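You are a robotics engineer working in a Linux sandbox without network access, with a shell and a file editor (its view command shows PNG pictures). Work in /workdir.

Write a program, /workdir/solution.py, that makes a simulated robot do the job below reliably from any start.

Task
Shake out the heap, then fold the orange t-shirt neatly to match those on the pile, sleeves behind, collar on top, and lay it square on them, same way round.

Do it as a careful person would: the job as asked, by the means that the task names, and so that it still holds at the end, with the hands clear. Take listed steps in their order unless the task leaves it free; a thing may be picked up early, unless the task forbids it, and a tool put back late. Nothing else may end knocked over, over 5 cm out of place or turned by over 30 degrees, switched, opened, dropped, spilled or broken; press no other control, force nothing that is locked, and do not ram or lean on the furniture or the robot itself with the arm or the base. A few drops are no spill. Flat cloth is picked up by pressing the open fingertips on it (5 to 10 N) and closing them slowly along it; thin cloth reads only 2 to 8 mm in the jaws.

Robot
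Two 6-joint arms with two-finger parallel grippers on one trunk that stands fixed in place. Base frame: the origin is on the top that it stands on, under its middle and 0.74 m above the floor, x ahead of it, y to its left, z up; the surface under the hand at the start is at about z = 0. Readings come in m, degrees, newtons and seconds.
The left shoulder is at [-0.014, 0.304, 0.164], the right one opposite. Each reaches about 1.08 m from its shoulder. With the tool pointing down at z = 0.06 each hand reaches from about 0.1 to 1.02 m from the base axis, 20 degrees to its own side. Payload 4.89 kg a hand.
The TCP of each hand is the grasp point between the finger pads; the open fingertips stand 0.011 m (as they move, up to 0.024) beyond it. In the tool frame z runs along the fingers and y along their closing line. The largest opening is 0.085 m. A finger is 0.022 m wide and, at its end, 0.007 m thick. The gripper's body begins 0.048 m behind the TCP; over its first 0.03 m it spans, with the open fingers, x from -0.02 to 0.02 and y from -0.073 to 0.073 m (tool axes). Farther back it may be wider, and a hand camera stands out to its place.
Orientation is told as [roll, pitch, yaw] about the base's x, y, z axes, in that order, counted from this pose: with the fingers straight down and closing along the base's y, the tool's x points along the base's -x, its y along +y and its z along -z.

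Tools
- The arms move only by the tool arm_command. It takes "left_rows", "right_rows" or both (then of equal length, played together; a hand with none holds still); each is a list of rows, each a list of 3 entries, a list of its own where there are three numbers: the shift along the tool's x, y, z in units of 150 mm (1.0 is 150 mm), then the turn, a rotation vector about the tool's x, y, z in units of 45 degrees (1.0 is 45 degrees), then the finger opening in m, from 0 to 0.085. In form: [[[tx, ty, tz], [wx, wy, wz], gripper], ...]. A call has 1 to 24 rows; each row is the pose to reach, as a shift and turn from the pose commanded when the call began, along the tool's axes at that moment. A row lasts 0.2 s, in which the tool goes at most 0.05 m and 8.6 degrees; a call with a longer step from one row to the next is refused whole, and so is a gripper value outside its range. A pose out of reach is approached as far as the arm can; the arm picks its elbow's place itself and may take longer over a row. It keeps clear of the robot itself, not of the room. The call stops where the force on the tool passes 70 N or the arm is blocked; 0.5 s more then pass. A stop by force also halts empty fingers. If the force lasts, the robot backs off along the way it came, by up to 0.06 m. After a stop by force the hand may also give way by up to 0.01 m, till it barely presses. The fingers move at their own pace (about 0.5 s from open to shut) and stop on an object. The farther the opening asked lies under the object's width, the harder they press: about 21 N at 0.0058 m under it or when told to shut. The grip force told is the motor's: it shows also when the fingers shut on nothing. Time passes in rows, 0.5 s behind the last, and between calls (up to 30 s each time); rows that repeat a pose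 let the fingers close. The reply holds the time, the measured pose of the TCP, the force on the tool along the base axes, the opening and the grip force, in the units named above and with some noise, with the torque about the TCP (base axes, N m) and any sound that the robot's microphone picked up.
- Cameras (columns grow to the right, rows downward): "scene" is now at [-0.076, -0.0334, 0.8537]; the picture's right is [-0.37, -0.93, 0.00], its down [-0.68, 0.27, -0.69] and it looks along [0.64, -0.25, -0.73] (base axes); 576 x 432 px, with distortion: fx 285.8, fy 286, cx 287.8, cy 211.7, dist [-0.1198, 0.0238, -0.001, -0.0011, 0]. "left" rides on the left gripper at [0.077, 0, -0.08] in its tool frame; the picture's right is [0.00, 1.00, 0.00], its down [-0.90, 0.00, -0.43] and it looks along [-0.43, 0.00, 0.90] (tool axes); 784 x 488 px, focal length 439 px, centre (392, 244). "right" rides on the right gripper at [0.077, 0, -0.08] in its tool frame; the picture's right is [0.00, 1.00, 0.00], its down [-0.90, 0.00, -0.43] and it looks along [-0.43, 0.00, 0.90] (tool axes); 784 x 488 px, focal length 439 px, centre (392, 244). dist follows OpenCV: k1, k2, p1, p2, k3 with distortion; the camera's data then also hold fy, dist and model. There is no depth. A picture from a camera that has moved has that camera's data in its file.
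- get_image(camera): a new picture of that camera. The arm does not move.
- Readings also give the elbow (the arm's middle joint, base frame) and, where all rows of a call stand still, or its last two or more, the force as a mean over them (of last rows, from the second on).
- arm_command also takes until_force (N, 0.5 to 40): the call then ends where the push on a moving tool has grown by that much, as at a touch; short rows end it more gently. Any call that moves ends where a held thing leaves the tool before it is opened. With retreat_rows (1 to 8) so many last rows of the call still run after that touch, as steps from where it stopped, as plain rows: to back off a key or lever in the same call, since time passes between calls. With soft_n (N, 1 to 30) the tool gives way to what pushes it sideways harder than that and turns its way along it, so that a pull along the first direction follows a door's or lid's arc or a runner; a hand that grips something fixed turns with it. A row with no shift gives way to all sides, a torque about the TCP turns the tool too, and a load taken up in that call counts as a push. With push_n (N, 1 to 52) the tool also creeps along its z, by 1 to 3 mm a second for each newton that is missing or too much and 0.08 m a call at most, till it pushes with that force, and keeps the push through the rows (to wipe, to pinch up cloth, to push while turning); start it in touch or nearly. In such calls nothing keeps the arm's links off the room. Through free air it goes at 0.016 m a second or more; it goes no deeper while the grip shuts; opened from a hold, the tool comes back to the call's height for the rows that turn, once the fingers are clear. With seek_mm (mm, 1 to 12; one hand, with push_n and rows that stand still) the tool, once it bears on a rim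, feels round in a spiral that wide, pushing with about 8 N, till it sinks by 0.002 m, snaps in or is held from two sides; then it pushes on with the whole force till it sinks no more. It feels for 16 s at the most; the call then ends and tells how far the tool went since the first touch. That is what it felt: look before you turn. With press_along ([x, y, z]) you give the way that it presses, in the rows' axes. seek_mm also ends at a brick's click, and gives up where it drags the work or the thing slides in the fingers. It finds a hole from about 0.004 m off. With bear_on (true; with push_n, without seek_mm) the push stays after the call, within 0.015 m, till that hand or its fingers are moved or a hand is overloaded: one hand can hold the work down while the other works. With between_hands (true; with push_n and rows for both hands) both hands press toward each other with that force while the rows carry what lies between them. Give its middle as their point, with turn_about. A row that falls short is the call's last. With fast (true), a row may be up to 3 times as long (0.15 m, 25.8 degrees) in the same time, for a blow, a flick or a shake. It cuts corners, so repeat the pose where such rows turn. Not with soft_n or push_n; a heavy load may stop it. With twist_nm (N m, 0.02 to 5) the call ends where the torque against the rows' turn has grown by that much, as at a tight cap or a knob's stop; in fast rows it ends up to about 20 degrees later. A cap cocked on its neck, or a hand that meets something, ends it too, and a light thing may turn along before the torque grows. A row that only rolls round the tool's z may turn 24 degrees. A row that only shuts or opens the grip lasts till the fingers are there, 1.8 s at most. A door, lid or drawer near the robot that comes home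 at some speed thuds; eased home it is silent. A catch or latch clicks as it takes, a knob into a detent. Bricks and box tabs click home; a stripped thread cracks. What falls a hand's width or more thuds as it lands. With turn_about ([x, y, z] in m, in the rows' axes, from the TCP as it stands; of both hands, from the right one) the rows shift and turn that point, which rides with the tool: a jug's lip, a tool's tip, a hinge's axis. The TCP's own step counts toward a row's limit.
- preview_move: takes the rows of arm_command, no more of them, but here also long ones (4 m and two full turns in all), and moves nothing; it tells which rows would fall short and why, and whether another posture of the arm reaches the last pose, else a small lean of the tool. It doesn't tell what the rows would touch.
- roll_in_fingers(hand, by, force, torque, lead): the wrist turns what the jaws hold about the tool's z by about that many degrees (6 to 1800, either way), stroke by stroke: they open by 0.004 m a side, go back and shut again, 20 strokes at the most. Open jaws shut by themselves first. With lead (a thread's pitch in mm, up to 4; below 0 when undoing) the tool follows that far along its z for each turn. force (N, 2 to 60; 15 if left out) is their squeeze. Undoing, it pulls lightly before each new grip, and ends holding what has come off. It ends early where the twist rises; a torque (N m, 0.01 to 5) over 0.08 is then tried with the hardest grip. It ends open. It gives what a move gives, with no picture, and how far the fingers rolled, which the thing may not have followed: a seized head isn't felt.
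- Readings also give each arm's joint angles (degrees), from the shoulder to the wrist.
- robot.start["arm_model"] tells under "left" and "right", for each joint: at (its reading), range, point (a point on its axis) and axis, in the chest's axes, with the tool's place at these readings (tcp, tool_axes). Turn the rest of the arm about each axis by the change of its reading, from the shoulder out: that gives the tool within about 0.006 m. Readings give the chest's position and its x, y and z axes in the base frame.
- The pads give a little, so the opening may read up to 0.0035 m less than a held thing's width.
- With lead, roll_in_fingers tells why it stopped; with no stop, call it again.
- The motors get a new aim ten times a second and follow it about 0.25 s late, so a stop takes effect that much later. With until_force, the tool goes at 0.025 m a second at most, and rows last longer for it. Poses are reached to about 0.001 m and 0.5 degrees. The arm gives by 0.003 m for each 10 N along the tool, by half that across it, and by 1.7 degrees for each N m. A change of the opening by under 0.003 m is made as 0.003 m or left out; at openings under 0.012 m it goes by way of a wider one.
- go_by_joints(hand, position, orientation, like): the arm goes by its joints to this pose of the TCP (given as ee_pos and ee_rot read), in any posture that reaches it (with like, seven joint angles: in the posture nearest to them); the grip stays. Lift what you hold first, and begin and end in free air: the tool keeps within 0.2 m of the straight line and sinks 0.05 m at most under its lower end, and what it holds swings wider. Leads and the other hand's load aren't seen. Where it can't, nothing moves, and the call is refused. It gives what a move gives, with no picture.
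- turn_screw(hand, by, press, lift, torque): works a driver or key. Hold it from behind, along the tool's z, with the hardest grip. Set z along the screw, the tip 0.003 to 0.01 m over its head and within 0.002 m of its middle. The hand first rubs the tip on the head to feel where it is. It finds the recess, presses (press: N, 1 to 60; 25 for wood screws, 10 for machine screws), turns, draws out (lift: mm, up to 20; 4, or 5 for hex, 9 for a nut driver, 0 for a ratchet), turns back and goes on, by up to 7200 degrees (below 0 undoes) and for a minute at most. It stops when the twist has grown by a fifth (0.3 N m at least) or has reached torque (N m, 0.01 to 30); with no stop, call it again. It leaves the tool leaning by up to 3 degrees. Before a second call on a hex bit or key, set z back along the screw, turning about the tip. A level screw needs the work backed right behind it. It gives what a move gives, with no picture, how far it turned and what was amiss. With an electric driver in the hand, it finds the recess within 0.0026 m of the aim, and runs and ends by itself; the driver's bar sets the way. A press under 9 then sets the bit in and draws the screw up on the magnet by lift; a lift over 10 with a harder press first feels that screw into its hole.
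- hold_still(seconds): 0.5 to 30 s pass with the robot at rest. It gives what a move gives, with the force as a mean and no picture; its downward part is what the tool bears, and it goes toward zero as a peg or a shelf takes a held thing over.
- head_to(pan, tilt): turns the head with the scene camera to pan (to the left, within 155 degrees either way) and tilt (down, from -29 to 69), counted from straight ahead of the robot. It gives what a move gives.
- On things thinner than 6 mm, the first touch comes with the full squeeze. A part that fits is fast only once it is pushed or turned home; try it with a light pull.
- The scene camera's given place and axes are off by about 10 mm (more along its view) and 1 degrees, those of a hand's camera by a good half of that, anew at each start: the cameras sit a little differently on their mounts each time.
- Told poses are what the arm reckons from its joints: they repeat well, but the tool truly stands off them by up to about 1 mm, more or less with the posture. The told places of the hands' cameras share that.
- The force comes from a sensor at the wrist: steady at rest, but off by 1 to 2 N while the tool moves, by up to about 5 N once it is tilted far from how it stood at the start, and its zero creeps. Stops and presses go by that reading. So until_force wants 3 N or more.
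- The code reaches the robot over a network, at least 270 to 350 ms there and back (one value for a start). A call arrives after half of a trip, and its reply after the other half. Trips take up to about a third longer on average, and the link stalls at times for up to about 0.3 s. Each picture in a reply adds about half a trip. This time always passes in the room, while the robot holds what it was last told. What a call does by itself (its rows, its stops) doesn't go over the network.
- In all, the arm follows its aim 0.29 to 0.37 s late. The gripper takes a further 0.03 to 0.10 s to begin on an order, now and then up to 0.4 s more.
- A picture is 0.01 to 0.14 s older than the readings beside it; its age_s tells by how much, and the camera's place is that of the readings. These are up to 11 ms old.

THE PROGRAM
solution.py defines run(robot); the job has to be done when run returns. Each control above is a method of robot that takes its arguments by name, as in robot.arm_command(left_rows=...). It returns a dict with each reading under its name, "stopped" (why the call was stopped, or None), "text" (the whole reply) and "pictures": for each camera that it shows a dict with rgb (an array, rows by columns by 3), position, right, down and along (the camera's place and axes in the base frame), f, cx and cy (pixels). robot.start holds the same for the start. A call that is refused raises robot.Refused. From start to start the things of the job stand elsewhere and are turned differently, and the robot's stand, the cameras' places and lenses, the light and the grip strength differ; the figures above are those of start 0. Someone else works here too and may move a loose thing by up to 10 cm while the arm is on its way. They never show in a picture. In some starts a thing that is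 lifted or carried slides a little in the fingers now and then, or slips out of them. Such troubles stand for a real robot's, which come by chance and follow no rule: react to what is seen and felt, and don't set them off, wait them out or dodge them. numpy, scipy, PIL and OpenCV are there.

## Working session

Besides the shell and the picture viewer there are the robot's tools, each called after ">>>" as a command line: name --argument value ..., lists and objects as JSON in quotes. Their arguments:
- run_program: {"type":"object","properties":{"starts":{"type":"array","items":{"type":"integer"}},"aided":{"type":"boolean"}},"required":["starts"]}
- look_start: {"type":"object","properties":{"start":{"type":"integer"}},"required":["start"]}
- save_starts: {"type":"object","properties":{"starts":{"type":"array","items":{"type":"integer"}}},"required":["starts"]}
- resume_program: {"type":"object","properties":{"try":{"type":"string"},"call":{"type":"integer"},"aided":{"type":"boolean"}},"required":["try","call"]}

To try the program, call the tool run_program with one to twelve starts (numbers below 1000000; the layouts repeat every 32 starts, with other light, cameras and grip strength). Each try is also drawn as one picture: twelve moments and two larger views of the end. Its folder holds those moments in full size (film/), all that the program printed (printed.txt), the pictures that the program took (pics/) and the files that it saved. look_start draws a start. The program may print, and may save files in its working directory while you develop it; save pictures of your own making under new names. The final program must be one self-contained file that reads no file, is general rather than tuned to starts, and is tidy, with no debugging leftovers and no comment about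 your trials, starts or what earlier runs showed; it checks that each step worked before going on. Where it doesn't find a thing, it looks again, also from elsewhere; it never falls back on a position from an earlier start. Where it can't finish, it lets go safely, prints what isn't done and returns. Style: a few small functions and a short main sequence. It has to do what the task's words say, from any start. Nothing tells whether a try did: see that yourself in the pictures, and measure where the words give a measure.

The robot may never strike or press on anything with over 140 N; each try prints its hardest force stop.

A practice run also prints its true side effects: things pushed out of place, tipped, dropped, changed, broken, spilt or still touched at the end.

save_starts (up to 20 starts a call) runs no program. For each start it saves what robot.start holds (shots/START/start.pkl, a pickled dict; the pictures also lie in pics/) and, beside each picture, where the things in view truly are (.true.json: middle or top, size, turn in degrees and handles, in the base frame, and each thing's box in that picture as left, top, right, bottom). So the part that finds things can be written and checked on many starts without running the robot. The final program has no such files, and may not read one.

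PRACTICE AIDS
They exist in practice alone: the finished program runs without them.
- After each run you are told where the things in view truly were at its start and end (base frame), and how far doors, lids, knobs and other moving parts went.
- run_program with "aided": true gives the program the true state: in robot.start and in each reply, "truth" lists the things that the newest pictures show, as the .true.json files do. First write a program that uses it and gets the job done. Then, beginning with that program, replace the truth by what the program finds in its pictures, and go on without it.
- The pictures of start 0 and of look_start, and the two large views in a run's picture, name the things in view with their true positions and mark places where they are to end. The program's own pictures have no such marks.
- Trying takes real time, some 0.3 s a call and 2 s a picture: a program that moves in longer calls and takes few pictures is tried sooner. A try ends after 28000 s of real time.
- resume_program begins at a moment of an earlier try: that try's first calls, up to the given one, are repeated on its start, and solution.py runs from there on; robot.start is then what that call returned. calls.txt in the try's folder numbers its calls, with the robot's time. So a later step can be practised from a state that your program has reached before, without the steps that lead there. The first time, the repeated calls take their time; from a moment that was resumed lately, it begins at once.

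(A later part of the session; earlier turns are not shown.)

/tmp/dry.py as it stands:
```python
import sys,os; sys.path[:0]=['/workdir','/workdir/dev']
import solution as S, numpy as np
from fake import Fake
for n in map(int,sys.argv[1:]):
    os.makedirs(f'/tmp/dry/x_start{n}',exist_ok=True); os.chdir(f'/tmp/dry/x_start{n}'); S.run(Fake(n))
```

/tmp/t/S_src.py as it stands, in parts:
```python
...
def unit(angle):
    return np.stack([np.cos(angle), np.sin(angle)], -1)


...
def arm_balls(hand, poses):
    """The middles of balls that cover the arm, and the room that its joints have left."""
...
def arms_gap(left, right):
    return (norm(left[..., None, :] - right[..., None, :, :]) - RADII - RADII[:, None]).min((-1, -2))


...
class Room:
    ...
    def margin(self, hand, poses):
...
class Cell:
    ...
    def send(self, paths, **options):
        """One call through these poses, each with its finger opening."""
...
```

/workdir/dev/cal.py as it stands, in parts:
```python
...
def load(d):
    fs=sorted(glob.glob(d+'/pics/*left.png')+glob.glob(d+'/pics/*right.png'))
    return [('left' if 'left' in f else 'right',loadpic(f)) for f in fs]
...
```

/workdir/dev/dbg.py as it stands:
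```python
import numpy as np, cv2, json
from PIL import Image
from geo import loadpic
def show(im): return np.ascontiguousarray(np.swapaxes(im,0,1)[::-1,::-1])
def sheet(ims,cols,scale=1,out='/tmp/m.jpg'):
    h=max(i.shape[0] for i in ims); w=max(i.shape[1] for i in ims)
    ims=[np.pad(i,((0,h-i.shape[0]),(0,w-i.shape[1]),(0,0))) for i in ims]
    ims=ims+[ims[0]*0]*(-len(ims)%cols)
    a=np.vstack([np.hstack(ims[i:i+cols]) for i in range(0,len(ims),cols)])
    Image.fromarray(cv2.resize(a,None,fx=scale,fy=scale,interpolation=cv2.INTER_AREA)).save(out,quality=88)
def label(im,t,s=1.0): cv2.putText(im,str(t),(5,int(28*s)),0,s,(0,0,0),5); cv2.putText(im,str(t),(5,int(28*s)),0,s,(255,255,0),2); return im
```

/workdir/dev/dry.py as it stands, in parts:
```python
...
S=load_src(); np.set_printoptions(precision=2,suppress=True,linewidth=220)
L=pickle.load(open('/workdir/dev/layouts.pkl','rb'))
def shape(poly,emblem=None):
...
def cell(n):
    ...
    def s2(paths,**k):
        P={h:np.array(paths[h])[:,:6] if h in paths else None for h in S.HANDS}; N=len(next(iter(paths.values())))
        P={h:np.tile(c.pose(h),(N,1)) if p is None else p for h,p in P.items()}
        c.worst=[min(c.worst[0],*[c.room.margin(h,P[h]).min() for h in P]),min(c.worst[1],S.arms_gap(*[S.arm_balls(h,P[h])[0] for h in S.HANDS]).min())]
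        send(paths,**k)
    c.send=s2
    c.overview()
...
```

View /tmp/m.jpg

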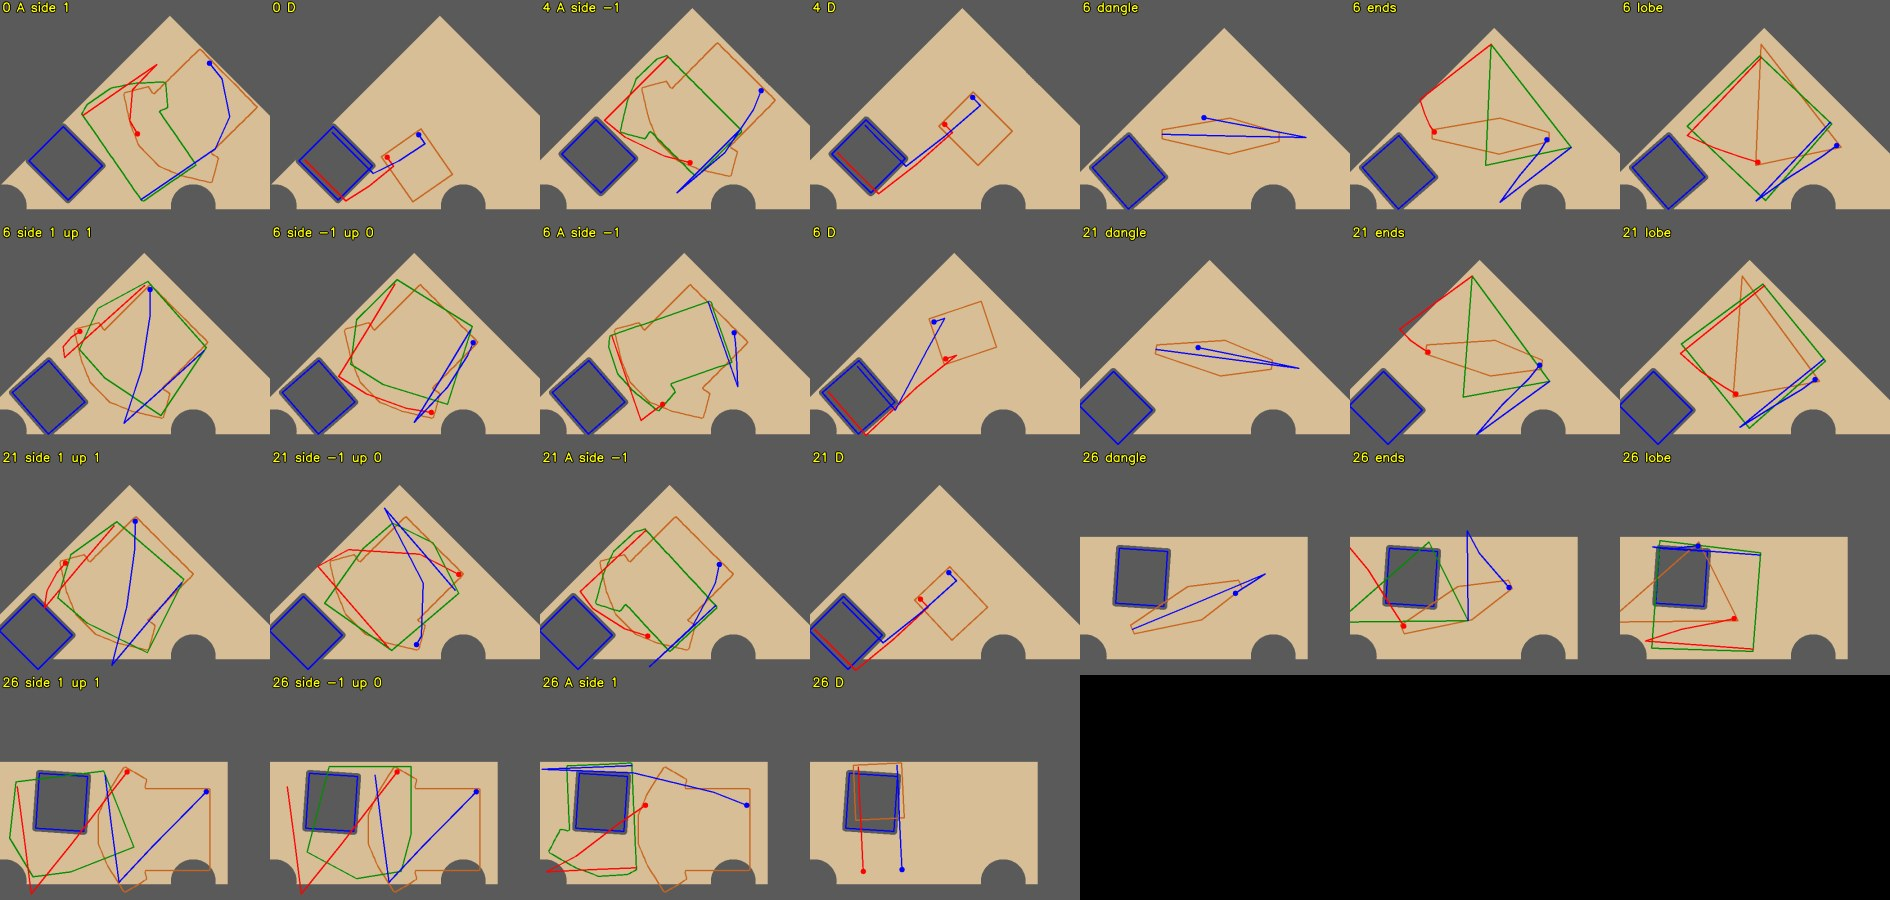

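```bash
cd /workdir && python3 - <<'EOF'
import re
s=open('dev/dry.py').read()
s=s.replace("""        send(paths,**k)
    c.send=s2""","""        import inspect; who='/'.join(f.function for f in inspect.stack()[1:4])
        for h in P:
            m=c.room.margin(h,P[h]); i=m.argmin()
            if m[i]<-.012 and h in paths:
                b,sl=S.arm_balls(h,P[h][i]); wall=(c.room.table[:2]-b[:,:2])@S.unit(c.room.table[2]-np.pi/2)+.01
                wl=np.minimum(wall,np.hypot(np.maximum(wall-.11,0),np.maximum(abs(b[:,2]-.46)-.1,0)))-S.RADII
                if VERB: print('        !',who,h,i,N,P[h][i],f'm {m[i]:.3f} slack {sl:.3f} wall {wl.min():.3f} ball {wl.argmin()}')
        g=S.arms_gap(*[S.arm_balls(h,P[h])[0] for h in S.HANDS]); i=g.argmin()
        if g[i]<-.005 and VERB: print('        ! gap',who,i,N,g[i].round(3),P['left'][i],P['right'][i])
        send(paths,**k)
    c.send=s2""").replace("L=pickle","VERB=os.environ.get('V'); L=pickle")
open('dev/dry.py','w').write(s)
EOF
V=1 python3 dev/dry.py 4 6 21 2>&1 | cut -c1-220
```

```text
4
        ! move/pinch/turn_over right 1 6 [  0.58  -0.54   0.07 -44.79  -1.56  20.47] m -0.014 slack 0.243 wall -0.014 ball 4
    A ch 0.2 (1.8s) ch 0.5 (1.6s) pl 0.0 worst [-0.01  0.02] 31s
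        ! move/release/fold_side left 0 6 [  0.64  -0.18   0.01  45.04  14.15 -14.13] m -0.021 slack -0.021 wall 0.061 ball 4
    B pl 0.1 worst [-0.02  0.06] 19s
        ! move/release/fold_across left 0 6 [  0.25  -0.34   0.02 -45.    -4.49   8.49] m -0.020 slack 0.175 wall 0.317 ball 4
        ! gap move/release/fold_across 0 6 -0.029 [  0.25  -0.34   0.02 -45.    -4.49   8.49] [  0.37  -0.46   0.02 135.     8.49  -8.49]
    C pl 0.8 worst [-0.02 -0.03] 25s
    D pl 0.0 worst [0.01 0.06] 27s
6
        ! gap move/watch_from/overview 6 15 -0.043 [ 0.42 -0.02  0.47 90.   -0.   10.  ] [  0.4   -0.08   0.3  -42.64   0.    -4.67]
    dangle ch 0.0 (0.2s) pl 0.0 worst [-0.01 -0.04] 23s
        ! gap move/watch_from/overview 6 15 -0.043 [ 0.42 -0.02  0.47 90.    0.   10.  ] [  0.4   -0.08   0.3  -42.64   0.    -4.67]
    dangle ch 0.0 (0.2s) pl 0.0 worst [-0.01 -0.04] 28s
    ends ch 0.0 (0.7s) ch 0.4 (0.7s) pl 0.0 worst [-0.01  0.06] 29s
    lobe ch 0.0 (0.6s) ch 0.1 (0.6s) pl 0.0 worst [-0.01  0.04] 33s
    side 1 1 ch 0.0 (0.6s) pl 0.0 worst [-0.    0.06] 32s
        ! gap move/<lambda>/pinch 23 24 -0.02 [  0.16  -0.27   0.15 -26.13  -2.49  51.54] [  0.45  -0.46   0.15 -33.33  -9.14  11.94]
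        ! gap move/<lambda>/pinch 0 1 -0.031 [  0.15  -0.28   0.13 -30.96  -2.59  53.27] [  0.46  -0.46   0.13 -30.96  -9.53  12.86]
        ! move/pinch/spread left 7 8 [  0.15  -0.28   0.01 -30.96 -41.16  24.7 ] m -0.033 slack 0.232 wall 0.454 ball 0
        ! gap move/pinch/spread 0 8 -0.017 [  0.15  -0.28   0.09 -30.96  -2.59  53.27] [  0.46  -0.46   0.09 -30.96  -7.14   9.64]
        ! pinch/spread/spread_by_side left 0 2 [  0.15  -0.28   0.01 -30.96 -41.16  24.7 ] m -0.033 slack 0.232 wall 0.454 ball 0
        ! move/follow/spread left 0 24 [  0.15  -0.27   0.03 -32.77 -37.04  22.23] m -0.024 slack 0.238 wall 0.451 ball 1
        ! gap move/follow/spread 2 24 -0.031 [  0.15  -0.24   0.06 -36.39 -28.81  17.29] [  0.44  -0.46   0.05 -36.39  -2.13   5.45]
    side -1 0 ch 4.6 (0.7s) pl 4.6 worst [-0.03 -0.03] 36s
    A ch 0.1 (1.5s) ch 0.4 (1.7s) pl 0.0 worst [-0.    0.06] 26s
    B pl 0.1 worst [-0.01  0.06] 25s
    C pl 0.0 worst [-0.01  0.05] 27s
    D pl 0.1 worst [-0. -0.] 23s
        ! move/watch_from/overview right 0 16 [ 0.34 -0.44  0.23 -5.62 -0.77  1.22] m -0.020 slack 0.121 wall -0.020 ball 4
21
        ! gap move/follow/dangle 17 24 -0.006 [ 0.42 -0.02  0.47 90.    0.   10.  ] [ 0.4  -0.06  0.17 -7.43  0.    0.  ]
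        ! gap move/watch_from/overview 6 15 -0.055 [ 0.42 -0.02  0.47 90.    0.   10.  ] [  0.42  -0.07   0.3  -45.96   0.    -4.67]
    dangle ch 0.0 (0.2s) pl 0.0 worst [-0.01 -0.06] 23s
        ! gap move/follow/dangle 17 24 -0.006 [ 0.42 -0.02  0.47 90.    0.   10.  ] [ 0.4  -0.06  0.17 -7.43  0.    0.  ]
        ! gap move/watch_from/overview 6 15 -0.055 [ 0.42 -0.02  0.47 90.    0.   10.  ] [  0.42  -0.07   0.3  -45.96   0.    -4.67]
    dangle ch 0.0 (0.2s) pl 0.0 worst [-0.01 -0.06] 30s
        ! move/release/spread right 4 7 [ 0.29 -0.45  0.08 36.23 12.74  3.4 ] m -0.019 slack 0.071 wall -0.019 ball 4
    ends ch 0.0 (0.6s) ch 0.7 (0.6s) pl 0.0 worst [-0.02  0.06] 29s
        ! move/pinch/spread right 1 5 [  0.29  -0.43   0.09 100.3    1.82 -10.01] m -0.022 slack 0.045 wall -0.022 ball 4
        ! move/release/spread left 3 6 [ 0.71 -0.2   0.08 38.87 -0.33 21.2 ] m -0.020 slack 0.073 wall -0.020 ball 4
    lobe ch 0.1 (0.6s) ch 0.4 (0.7s) pl 0.1 worst [-0.02  0.06] 32s
    side 1 1 ch 0.1 (0.7s) pl 0.1 worst [0.   0.06] 32s
        ! shake/spread/spread_by_side right 0 5 [  0.72  -0.07   0.4  130.84 -19.95   1.45] m -0.033 slack 0.086 wall -0.033 ball 2
    side -1 0 ch 0.6 (0.8s) pl 0.5 worst [-0.03  0.  ] 40s
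    A ch 0.2 (1.6s) ch 0.5 (1.7s) pl 0.0 worst [-0.01  0.06] 33s
        ! move/release/fold_side left 3 6 [  0.54  -0.09   0.09  42.91  17.7  -19.04] m -0.019 slack 0.060 wall -0.019 ball 4
    B pl 0.1 worst [-0.02  0.06] 19s
        ! move/release/fold_across right 0 6 [  0.25  -0.35   0.02 -47.09  11.81 -10.45] m -0.027 slack -0.027 wall 0.060 ball 4
        ! gap move/release/fold_across 3 6 -0.021 [  0.13  -0.22   0.09 -47.09  -8.17   8.79] [  0.26  -0.35   0.09 -47.09  16.81  -8.59]
    C pl 0.3 worst [-0.03 -0.02] 19s
        ! move/follow/lay_on_pile left 22 24 [  0.11   0.35   0.14 -45.    21.14 -19.47] m -0.015 slack -0.015 wall 0.563 ball 4
        ! move/follow/lay_on_pile left 1 5 [  0.15   0.38   0.1  -45.    30.5   -2.7 ] m -0.020 slack -0.020 wall 0.588 ball 4
    D pl 2.4 worst [-0.02  0.01] 29s
```

```bash
cd /workdir && python3 - <<'EOF'
import pickle
st=pickle.load(open('/workdir/shots/0/start.pkl','rb'))
for h in ('left','right'): print(h,[(j['at'],j['range']) for j in st['arm_model'][h]['joints']] if 'joints' in st['arm_model'][h] else st['arm_model'][h])
print(st.keys())
EOF
cat runs/006_start8/printed.txt | head -30 | cut -c1-260; grep -h "out of reach\|would meet" -r runs/00*/printed.txt | head -5 | cut -c1-400
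```

```text
left {'at': [32.48, 11.95, 0.0, 85.17, 97.15, 90.0, 32.54], 'range': [[-170.0, 170.0], [-95.0, 112.0], [0.0, 0.0], [2.0, 164.0], [-66.0, 273.0], [-170.0, 170.0], [-175.0, 175.0]], 'point': [[0.06, 0.42, 0.0], [-0.0141, 0.3036, 0.0], [-0.0141, 0.3036, 0.0], [0.1305, 0.3668, 0.4158], [0.4586, 0.1579, 0.3672], [0.3904, 0.0508, 0.3672], [0.4748, -0.0029, 0.2673]], 'axis': [[0.0, 0.0, -1.0], [0.5371, 0.8435, 0.0], [0.0, 0.0, 0.0], [0.5371, 0.8435, 0.0], [-0.5371, -0.8435, 0.0], [0.8435, -0.5371, 0.0005], [-0.0004, 0.0003, 1.0]], 'slides': [False, False, False, False, False, False, False], 'tcp': [0.4749, -0.003, 0.1252], 'tool_axes': [[-1.0, -0.001, -0.0004], [-0.001, 1.0, -0.0003], [0.0004, -0.0003, -1.0]]}
right {'at': [-38.99, -13.03, 0.0, 114.3, 101.22, 89.94, -38.9], 'range': [[-170.0, 170.0], [-95.0, 112.0], [0.0, 0.0], [2.0, 164.0], [-66.0, 273.0], [-170.0, 170.0], [-175.0, 175.0]], 'point': [[0.06, -0.42, 0.0], [0.1468, -0.3127, 0.0], [0.1468, -0.3127, 0.0], [-0.0101, -0.3542, 0.4141], [0.2887, -0.5961, 0.3375], [0.3686, -0.4974, 0.3375], [0.4464, -0.5602, 0.2374]], 'axis': [[0.0, 0.0, 1.0], [0.6292, 0.7773, 0.0], [0.0, 0.0, 0.0], [0.6292, 0.7773, 0.0], [-0.6292, -0.7773, 0.0], [-0.7773, 0.6292, 0.0008], [0.0, 0.0012, -1.0]], 'slides': [False, False, False, False, False, False, False], 'tcp': [0.4464, -0.56, 0.0954], 'tool_axes': [[-1.0, 0.0015, 0.0], [0.0015, 1.0, 0.0012], [0.0, 0.0012, -1.0]]}
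dict_keys(['stopped', 'text', 'time', 'left_ee_pos', 'left_ee_rot', 'left_contact_force', 'left_ft_torque', 'left_gripper_width', 'left_gripper_force', 'left_joint angles', 'left_elbow', 'right_ee_pos', 'right_ee_rot', 'right_contact_force', 'right_ft_torque', 'right_gripper_width', 'right_gripper_force', 'right_joint angles', 'right_elbow', 'chest position', 'chest axes', 'head pan, tilt', 'pictures', 'arm_model'])
[   32  14.9] view start | l [ 0.423 -0.02   0.47 ] [90. -0. 10.] F[-0.1, 0.0, -0.5] w0.0853 g0.1 r [ 0.423 -0.261  0.469] [-90.   0. -10.] F[-0.3, 0.1, 0.4] w0.0853 g0.0 
    {'own_corners': [[0.514, -0.613, 0.002], [0.777, -0.361, 0.003], [0.576, -0.018, 0.003], [0.18, -0.398, 0.003]], 'neck': [0.31, -0.138, 0.002], 'top_z': 0.008, 'lies_open': 1.0}
[   53  23.8] down | l [ 0.403 -0.079  0.001] [-46.   0.  -0.] F[-0.9, 1.8, 8.4] w0.03 g0.5 r [ 0.714 -0.402  0.005] [-46. -14.  14.] F[-1.8, 0.9, 5.1] w0.0295 g0.0 
[  107  25.6] pinched | l [ 0.403 -0.08   0.002] [-46.  -0.   1.] F[-0.9, -0.5, 11.3] w0.004 g5.0 r [ 0.714 -0.402  0.005] [-46. -14.  14.] F[-1.2, 0.8, 8.2] w0.0035 g5.3 
[  400  34.5] hang | l [ 0.732 -0.117  0.42 ] [-134.  -20.   15.] F[-1.1, -0.9, -1.1] w0.0035 g3.8 r [ 0.414 -0.441  0.42 ] [-134.   -0.   -0.] F[0.2, 0.7, -0.1] w0.0032 g5.3 
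[  534  39.6] laid | l [0.434 0.179 0.014] [-134.  -14.   14.] F[-0.2, -0.9, -0.7] w0.0035 g4.0 r [ 0.112 -0.146  0.015] [-135.   26.  -11.] F[1.4, -2.1, 1.3] w0.0032 g4.7 
[  562  41.7] released | l [0.424 0.188 0.121] [-134.  -15.   14.] F[0.1, -0.1, -0.6] w0.0305 g0.1 r [ 0.13  -0.153  0.12 ] [-135.   26.  -11.] F[0.4, -1.7, 1.2] w0.03 g0.0 
[  580  50.2] view flip | l [ 0.423 -0.02   0.47 ] [90.  0. 10.] F[-0.2, 0.2, -0.1] w0.0848 g0.1 r [ 0.423 -0.26   0.47 ] [-90.   0. -10.] F[-0.7, -0.5, -0.3] w0.0853 g0.0 
    {'own_corners': [[0.284, -0.336, 0.002], [0.154, -0.197, 0.008], [0.488, 0.007, 0.01], [0.621, -0.129, 0.006]], 'neck': [0.505, 0.121, 0.002], 'top_z': 0.02, 'lies_open': 0.76}
[  600  59.2] down | l [ 0.597 -0.127  0.001] [45. -0.  0.] F[-0.9, 0.8, 6.8] w0.0305 g0.6 r [ 0.286 -0.314  0.003] [45.  7.  7.] F[-2.0, -1.9, 12.2] w0.0305 g0.3 
[  654  61.2] pinched | l [ 0.596 -0.128  0.002] [45. -0.  0.] F[-0.1, -1.4, 7.9] w0.0035 g2.6 r [ 0.286 -0.313  0.004] [45.  6.  7.] F[0.6, 0.4, 3.5] w0.004 g21.9 
[  822  64.7] folded | l [0.378 0.089 0.012] [ 45. -14.  14.] F[-0.2, -0.8, -0.1] w0.002 g21.9 r [ 0.192 -0.225  0.011] [ 46. -14.  19.] F[-1.2, 2.6, 0.5] w0.0035 g21.7 
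[  882  66.7] released | l [0.369 0.098 0.119] [ 45. -14.  14.] F[-0.4, -0.3, -0.6] w0.03 g0.2 r [ 0.182 -0.211  0.116] [ 46. -14.  19.] F[-0.6, 2.0, -0.5] w0.0295 g0.1 
[  895  72.5] view side | l [ 0.424 -0.021  0.469] [90.  0. 10.] F[0.0, 0.4, -0.3] w0.0853 g0.0 r [ 0.423 -0.261  0.47 ] [-91.  -0. -10.] F[-0.3, -0.3, 0.1] w0.0853 g0.1 
    {'own_corners': [[0.172, -0.223, 0.02], [0.161, -0.204, 0.008], [0.49, 0.004, 0.012], [0.391, 0.089, 0.024]], 'neck': [0.508, 0.115, 0.002], 'top_z': 0.027, 'lies_open': 0.47}
[  920  84.8] down | l [0.421 0.18  0.002] [-45.  -8.   9.] F[-0.1, -0.2, 0.1] w0.0295 g0.0 r [0.542 0.059 0.004] [135.   8.  -9.] F[-0.2, -1.1, 3.8] w0.0305 g0.4 
[  957  86.7] pinched | l [0.421 0.18  0.003] [-45.  -9.   8.] F[0.0, 0.0, -0.4] w0.0025 g21.6 r [0.542 0.06  0.005] [135.   8.  -9.] F[-0.7, -0.8, 6.4] w0.0025 g9.2 
[ 1033  90.8] SHORT left [  0.116  -0.126   0.02  -44.927 -22.62   -5.686   0.   ] | l [ 0.138 -0.103  0.052] [-45. -23.  -6.] F[0.5, -0.1, -0.8] w0.002 g22.4 r [ 0.25  -0.232  0.04 ] [135.   9. -15.] F[-0.3, -0.7, 1.0] w0.002 g8.2  left hand out of reach, app
[ 1033  90.8] SHORT right [  0.237  -0.246   0.02  135.073  14.372 -12.635   0.   ] | l [ 0.138 -0.103  0.052] [-45. -23.  -6.] F[0.5, -0.1, -0.8] w0.002 g22.4 r [ 0.25  -0.232  0.04 ] [135.   9. -15.] F[-0.3, -0.7, 1.0] w0.002 g8.2  left hand out of reach, ap
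[ 1033  90.8] cross | l [ 0.138 -0.103  0.052] [-45. -23.  -6.] F[0.5, -0.1, -0.8] w0.002 g22.4 r [ 0.25  -0.232  0.04 ] [135.   9. -15.] F[-0.3, -0.7, 1.0] w0.002 g8.2  left hand out of reach, approached as far as the arm can: row 15 (row 15: the arm would me
[ 1057  92.4] SHORT left [  0.123  -0.107   0.159 -45.059 -22.815  -5.741   0.03 ] | l [ 0.137 -0.103  0.057] [-45. -23.  -6.] F[0.3, -0.6, -1.1] w0.03 g0.1 r [ 0.257 -0.243  0.078] [135.   9. -15.] F[0.1, -1.2, 0.4] w0.03 g0.1  left hand out of reach, approac
[ 1057  92.4] SHORT right [  0.257  -0.243   0.148 135.249   9.291 -15.082   0.03 ] | l [ 0.137 -0.103  0.057] [-45. -23.  -6.] F[0.3, -0.6, -1.1] w0.03 g0.1 r [ 0.257 -0.243  0.078] [135.   9. -15.] F[0.1, -1.2, 0.4] w0.03 g0.1  left hand out of reach, approa
[ 1057  92.4] released | l [ 0.137 -0.103  0.057] [-45. -23.  -6.] F[0.3, -0.6, -1.1] w0.03 g0.1 r [ 0.257 -0.243  0.078] [135.   9. -15.] F[0.1, -1.2, 0.4] w0.03 g0.1  left hand out of reach, approached as far as the arm can: row 2 (row 2: the arm would meet 
[ 1074 100.9] view cross | l [ 0.423 -0.02   0.47 ] [90. -0. 10.] F[-0.5, 0.1, -0.1] w0.0853 g0.0 r [ 0.424 -0.26   0.469] [-90.   0. -10.] F[-0.4, -0.5, 0.4] w0.0853 g0.0 
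    {'own_corners': [[0.174, -0.215, 0.017], [0.165, -0.201, 0.008], [0.296, -0.18, 0.022], [0.348, -0.092, 0.016]], 'neck': [0.193, -0.195, 0.017], 'top_z': 0.04, 'lies_open': 0.25}
packet [-0.07670675  0.01283995] [0.10025239 0.25062276]
[ 1093 112.9] down | l [0.268 0.009 0.015] [-45.  -9.   8.] F[0.3, -0.1, 0.1] w0.0505 g0.0 r [ 0.389 -0.111  0.015] [135.   9.  -9.] F[0.0, -0.9, 0.9] w0.05 g0.1 
[ 1174 117.1] pinched | l [0.269 0.008 0.007] [-45.  -9.   9.] F[-1.1, 0.7, 6.5] w0.0047 g21.8 r [ 0.387 -0.109  0.006] [135.   9.  -9.] F[0.9, -1.6, 5.9] w0.006 g13.6 
[ 1228 120.5] over pile | l [0.099 0.145 0.168] [-44.  -8.   8.] F[0.1, -0.5, -0.6] w0.0047 g22.4 r [0.219 0.027 0.167] [136.   8.  -8.] F[-0.1, -1.3, 0.5] w0.0055 g21.5 
   tight left -0.023
left hand out of reach, approached as far as the arm can: row 9 (row 9: joint 3 at its end (1 is at the shoulder); short by 0.006 m and 0.0 degrees)
right hand out of reach, approached as far as the arm can: row 15 (row 15: the arm would meet the robot's body; short by 0.004 m and 1.0 degrees)
[  111  50.5] SHORT left [  0.24   -0.248   0.053 -45.205   0.      0.      0.03 ] | l [ 0.255 -0.233  0.159] [-35.   0.   1.] F[0.3, 0.4, 0.6] w0.03 g0.0 r [ 0.55  -0.551  0.149] [-47. -22.  17.] F[0.3, 0.6, 1.1] w0.0297 g0.0  left hand out of reach, approached as far as the arm can: row 19 (row 19: the arm would meet the other arm; short by 0.011 m and 3.0 degrees)
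[  111  50.5] SHORT right [  0.556  -0.567   0.053 -45.205 -18.523  13.548   0.03 ] | l [ 0.255 -0.233  0.159] [-35.   0.   1.] F[0.3, 0.4, 0.6] w0.03 g0.0 r [ 0.55  -0.551  0.149] [-47. -22.  17.] F[0.3, 0.6, 1.1] w0.0297 g0.0  left hand out of reach, approached as far as the arm can: row 19 (row 19: the arm would meet the other arm; short by 0.011 m and 3.0 degrees)
[  114  51.8] SHORT left [  0.24   -0.248   0.003 -45.205   0.     -0.      0.03 ] | l [ 0.254 -0.235  0.141] [-36.   0.   1.] F[-0.1, -0.1, 0.7] w0.03 g0.0 r [ 0.552 -0.554  0.125] [-47. -22.  15.] F[0.5, 0.4, 1.4] w0.0297 g0.1  left hand out of reach, approached as far as the arm can: row 1 (row 1: the arm would meet the other arm; short by 0.021 m and 1.0 degrees) right hand out of reach, appro
```

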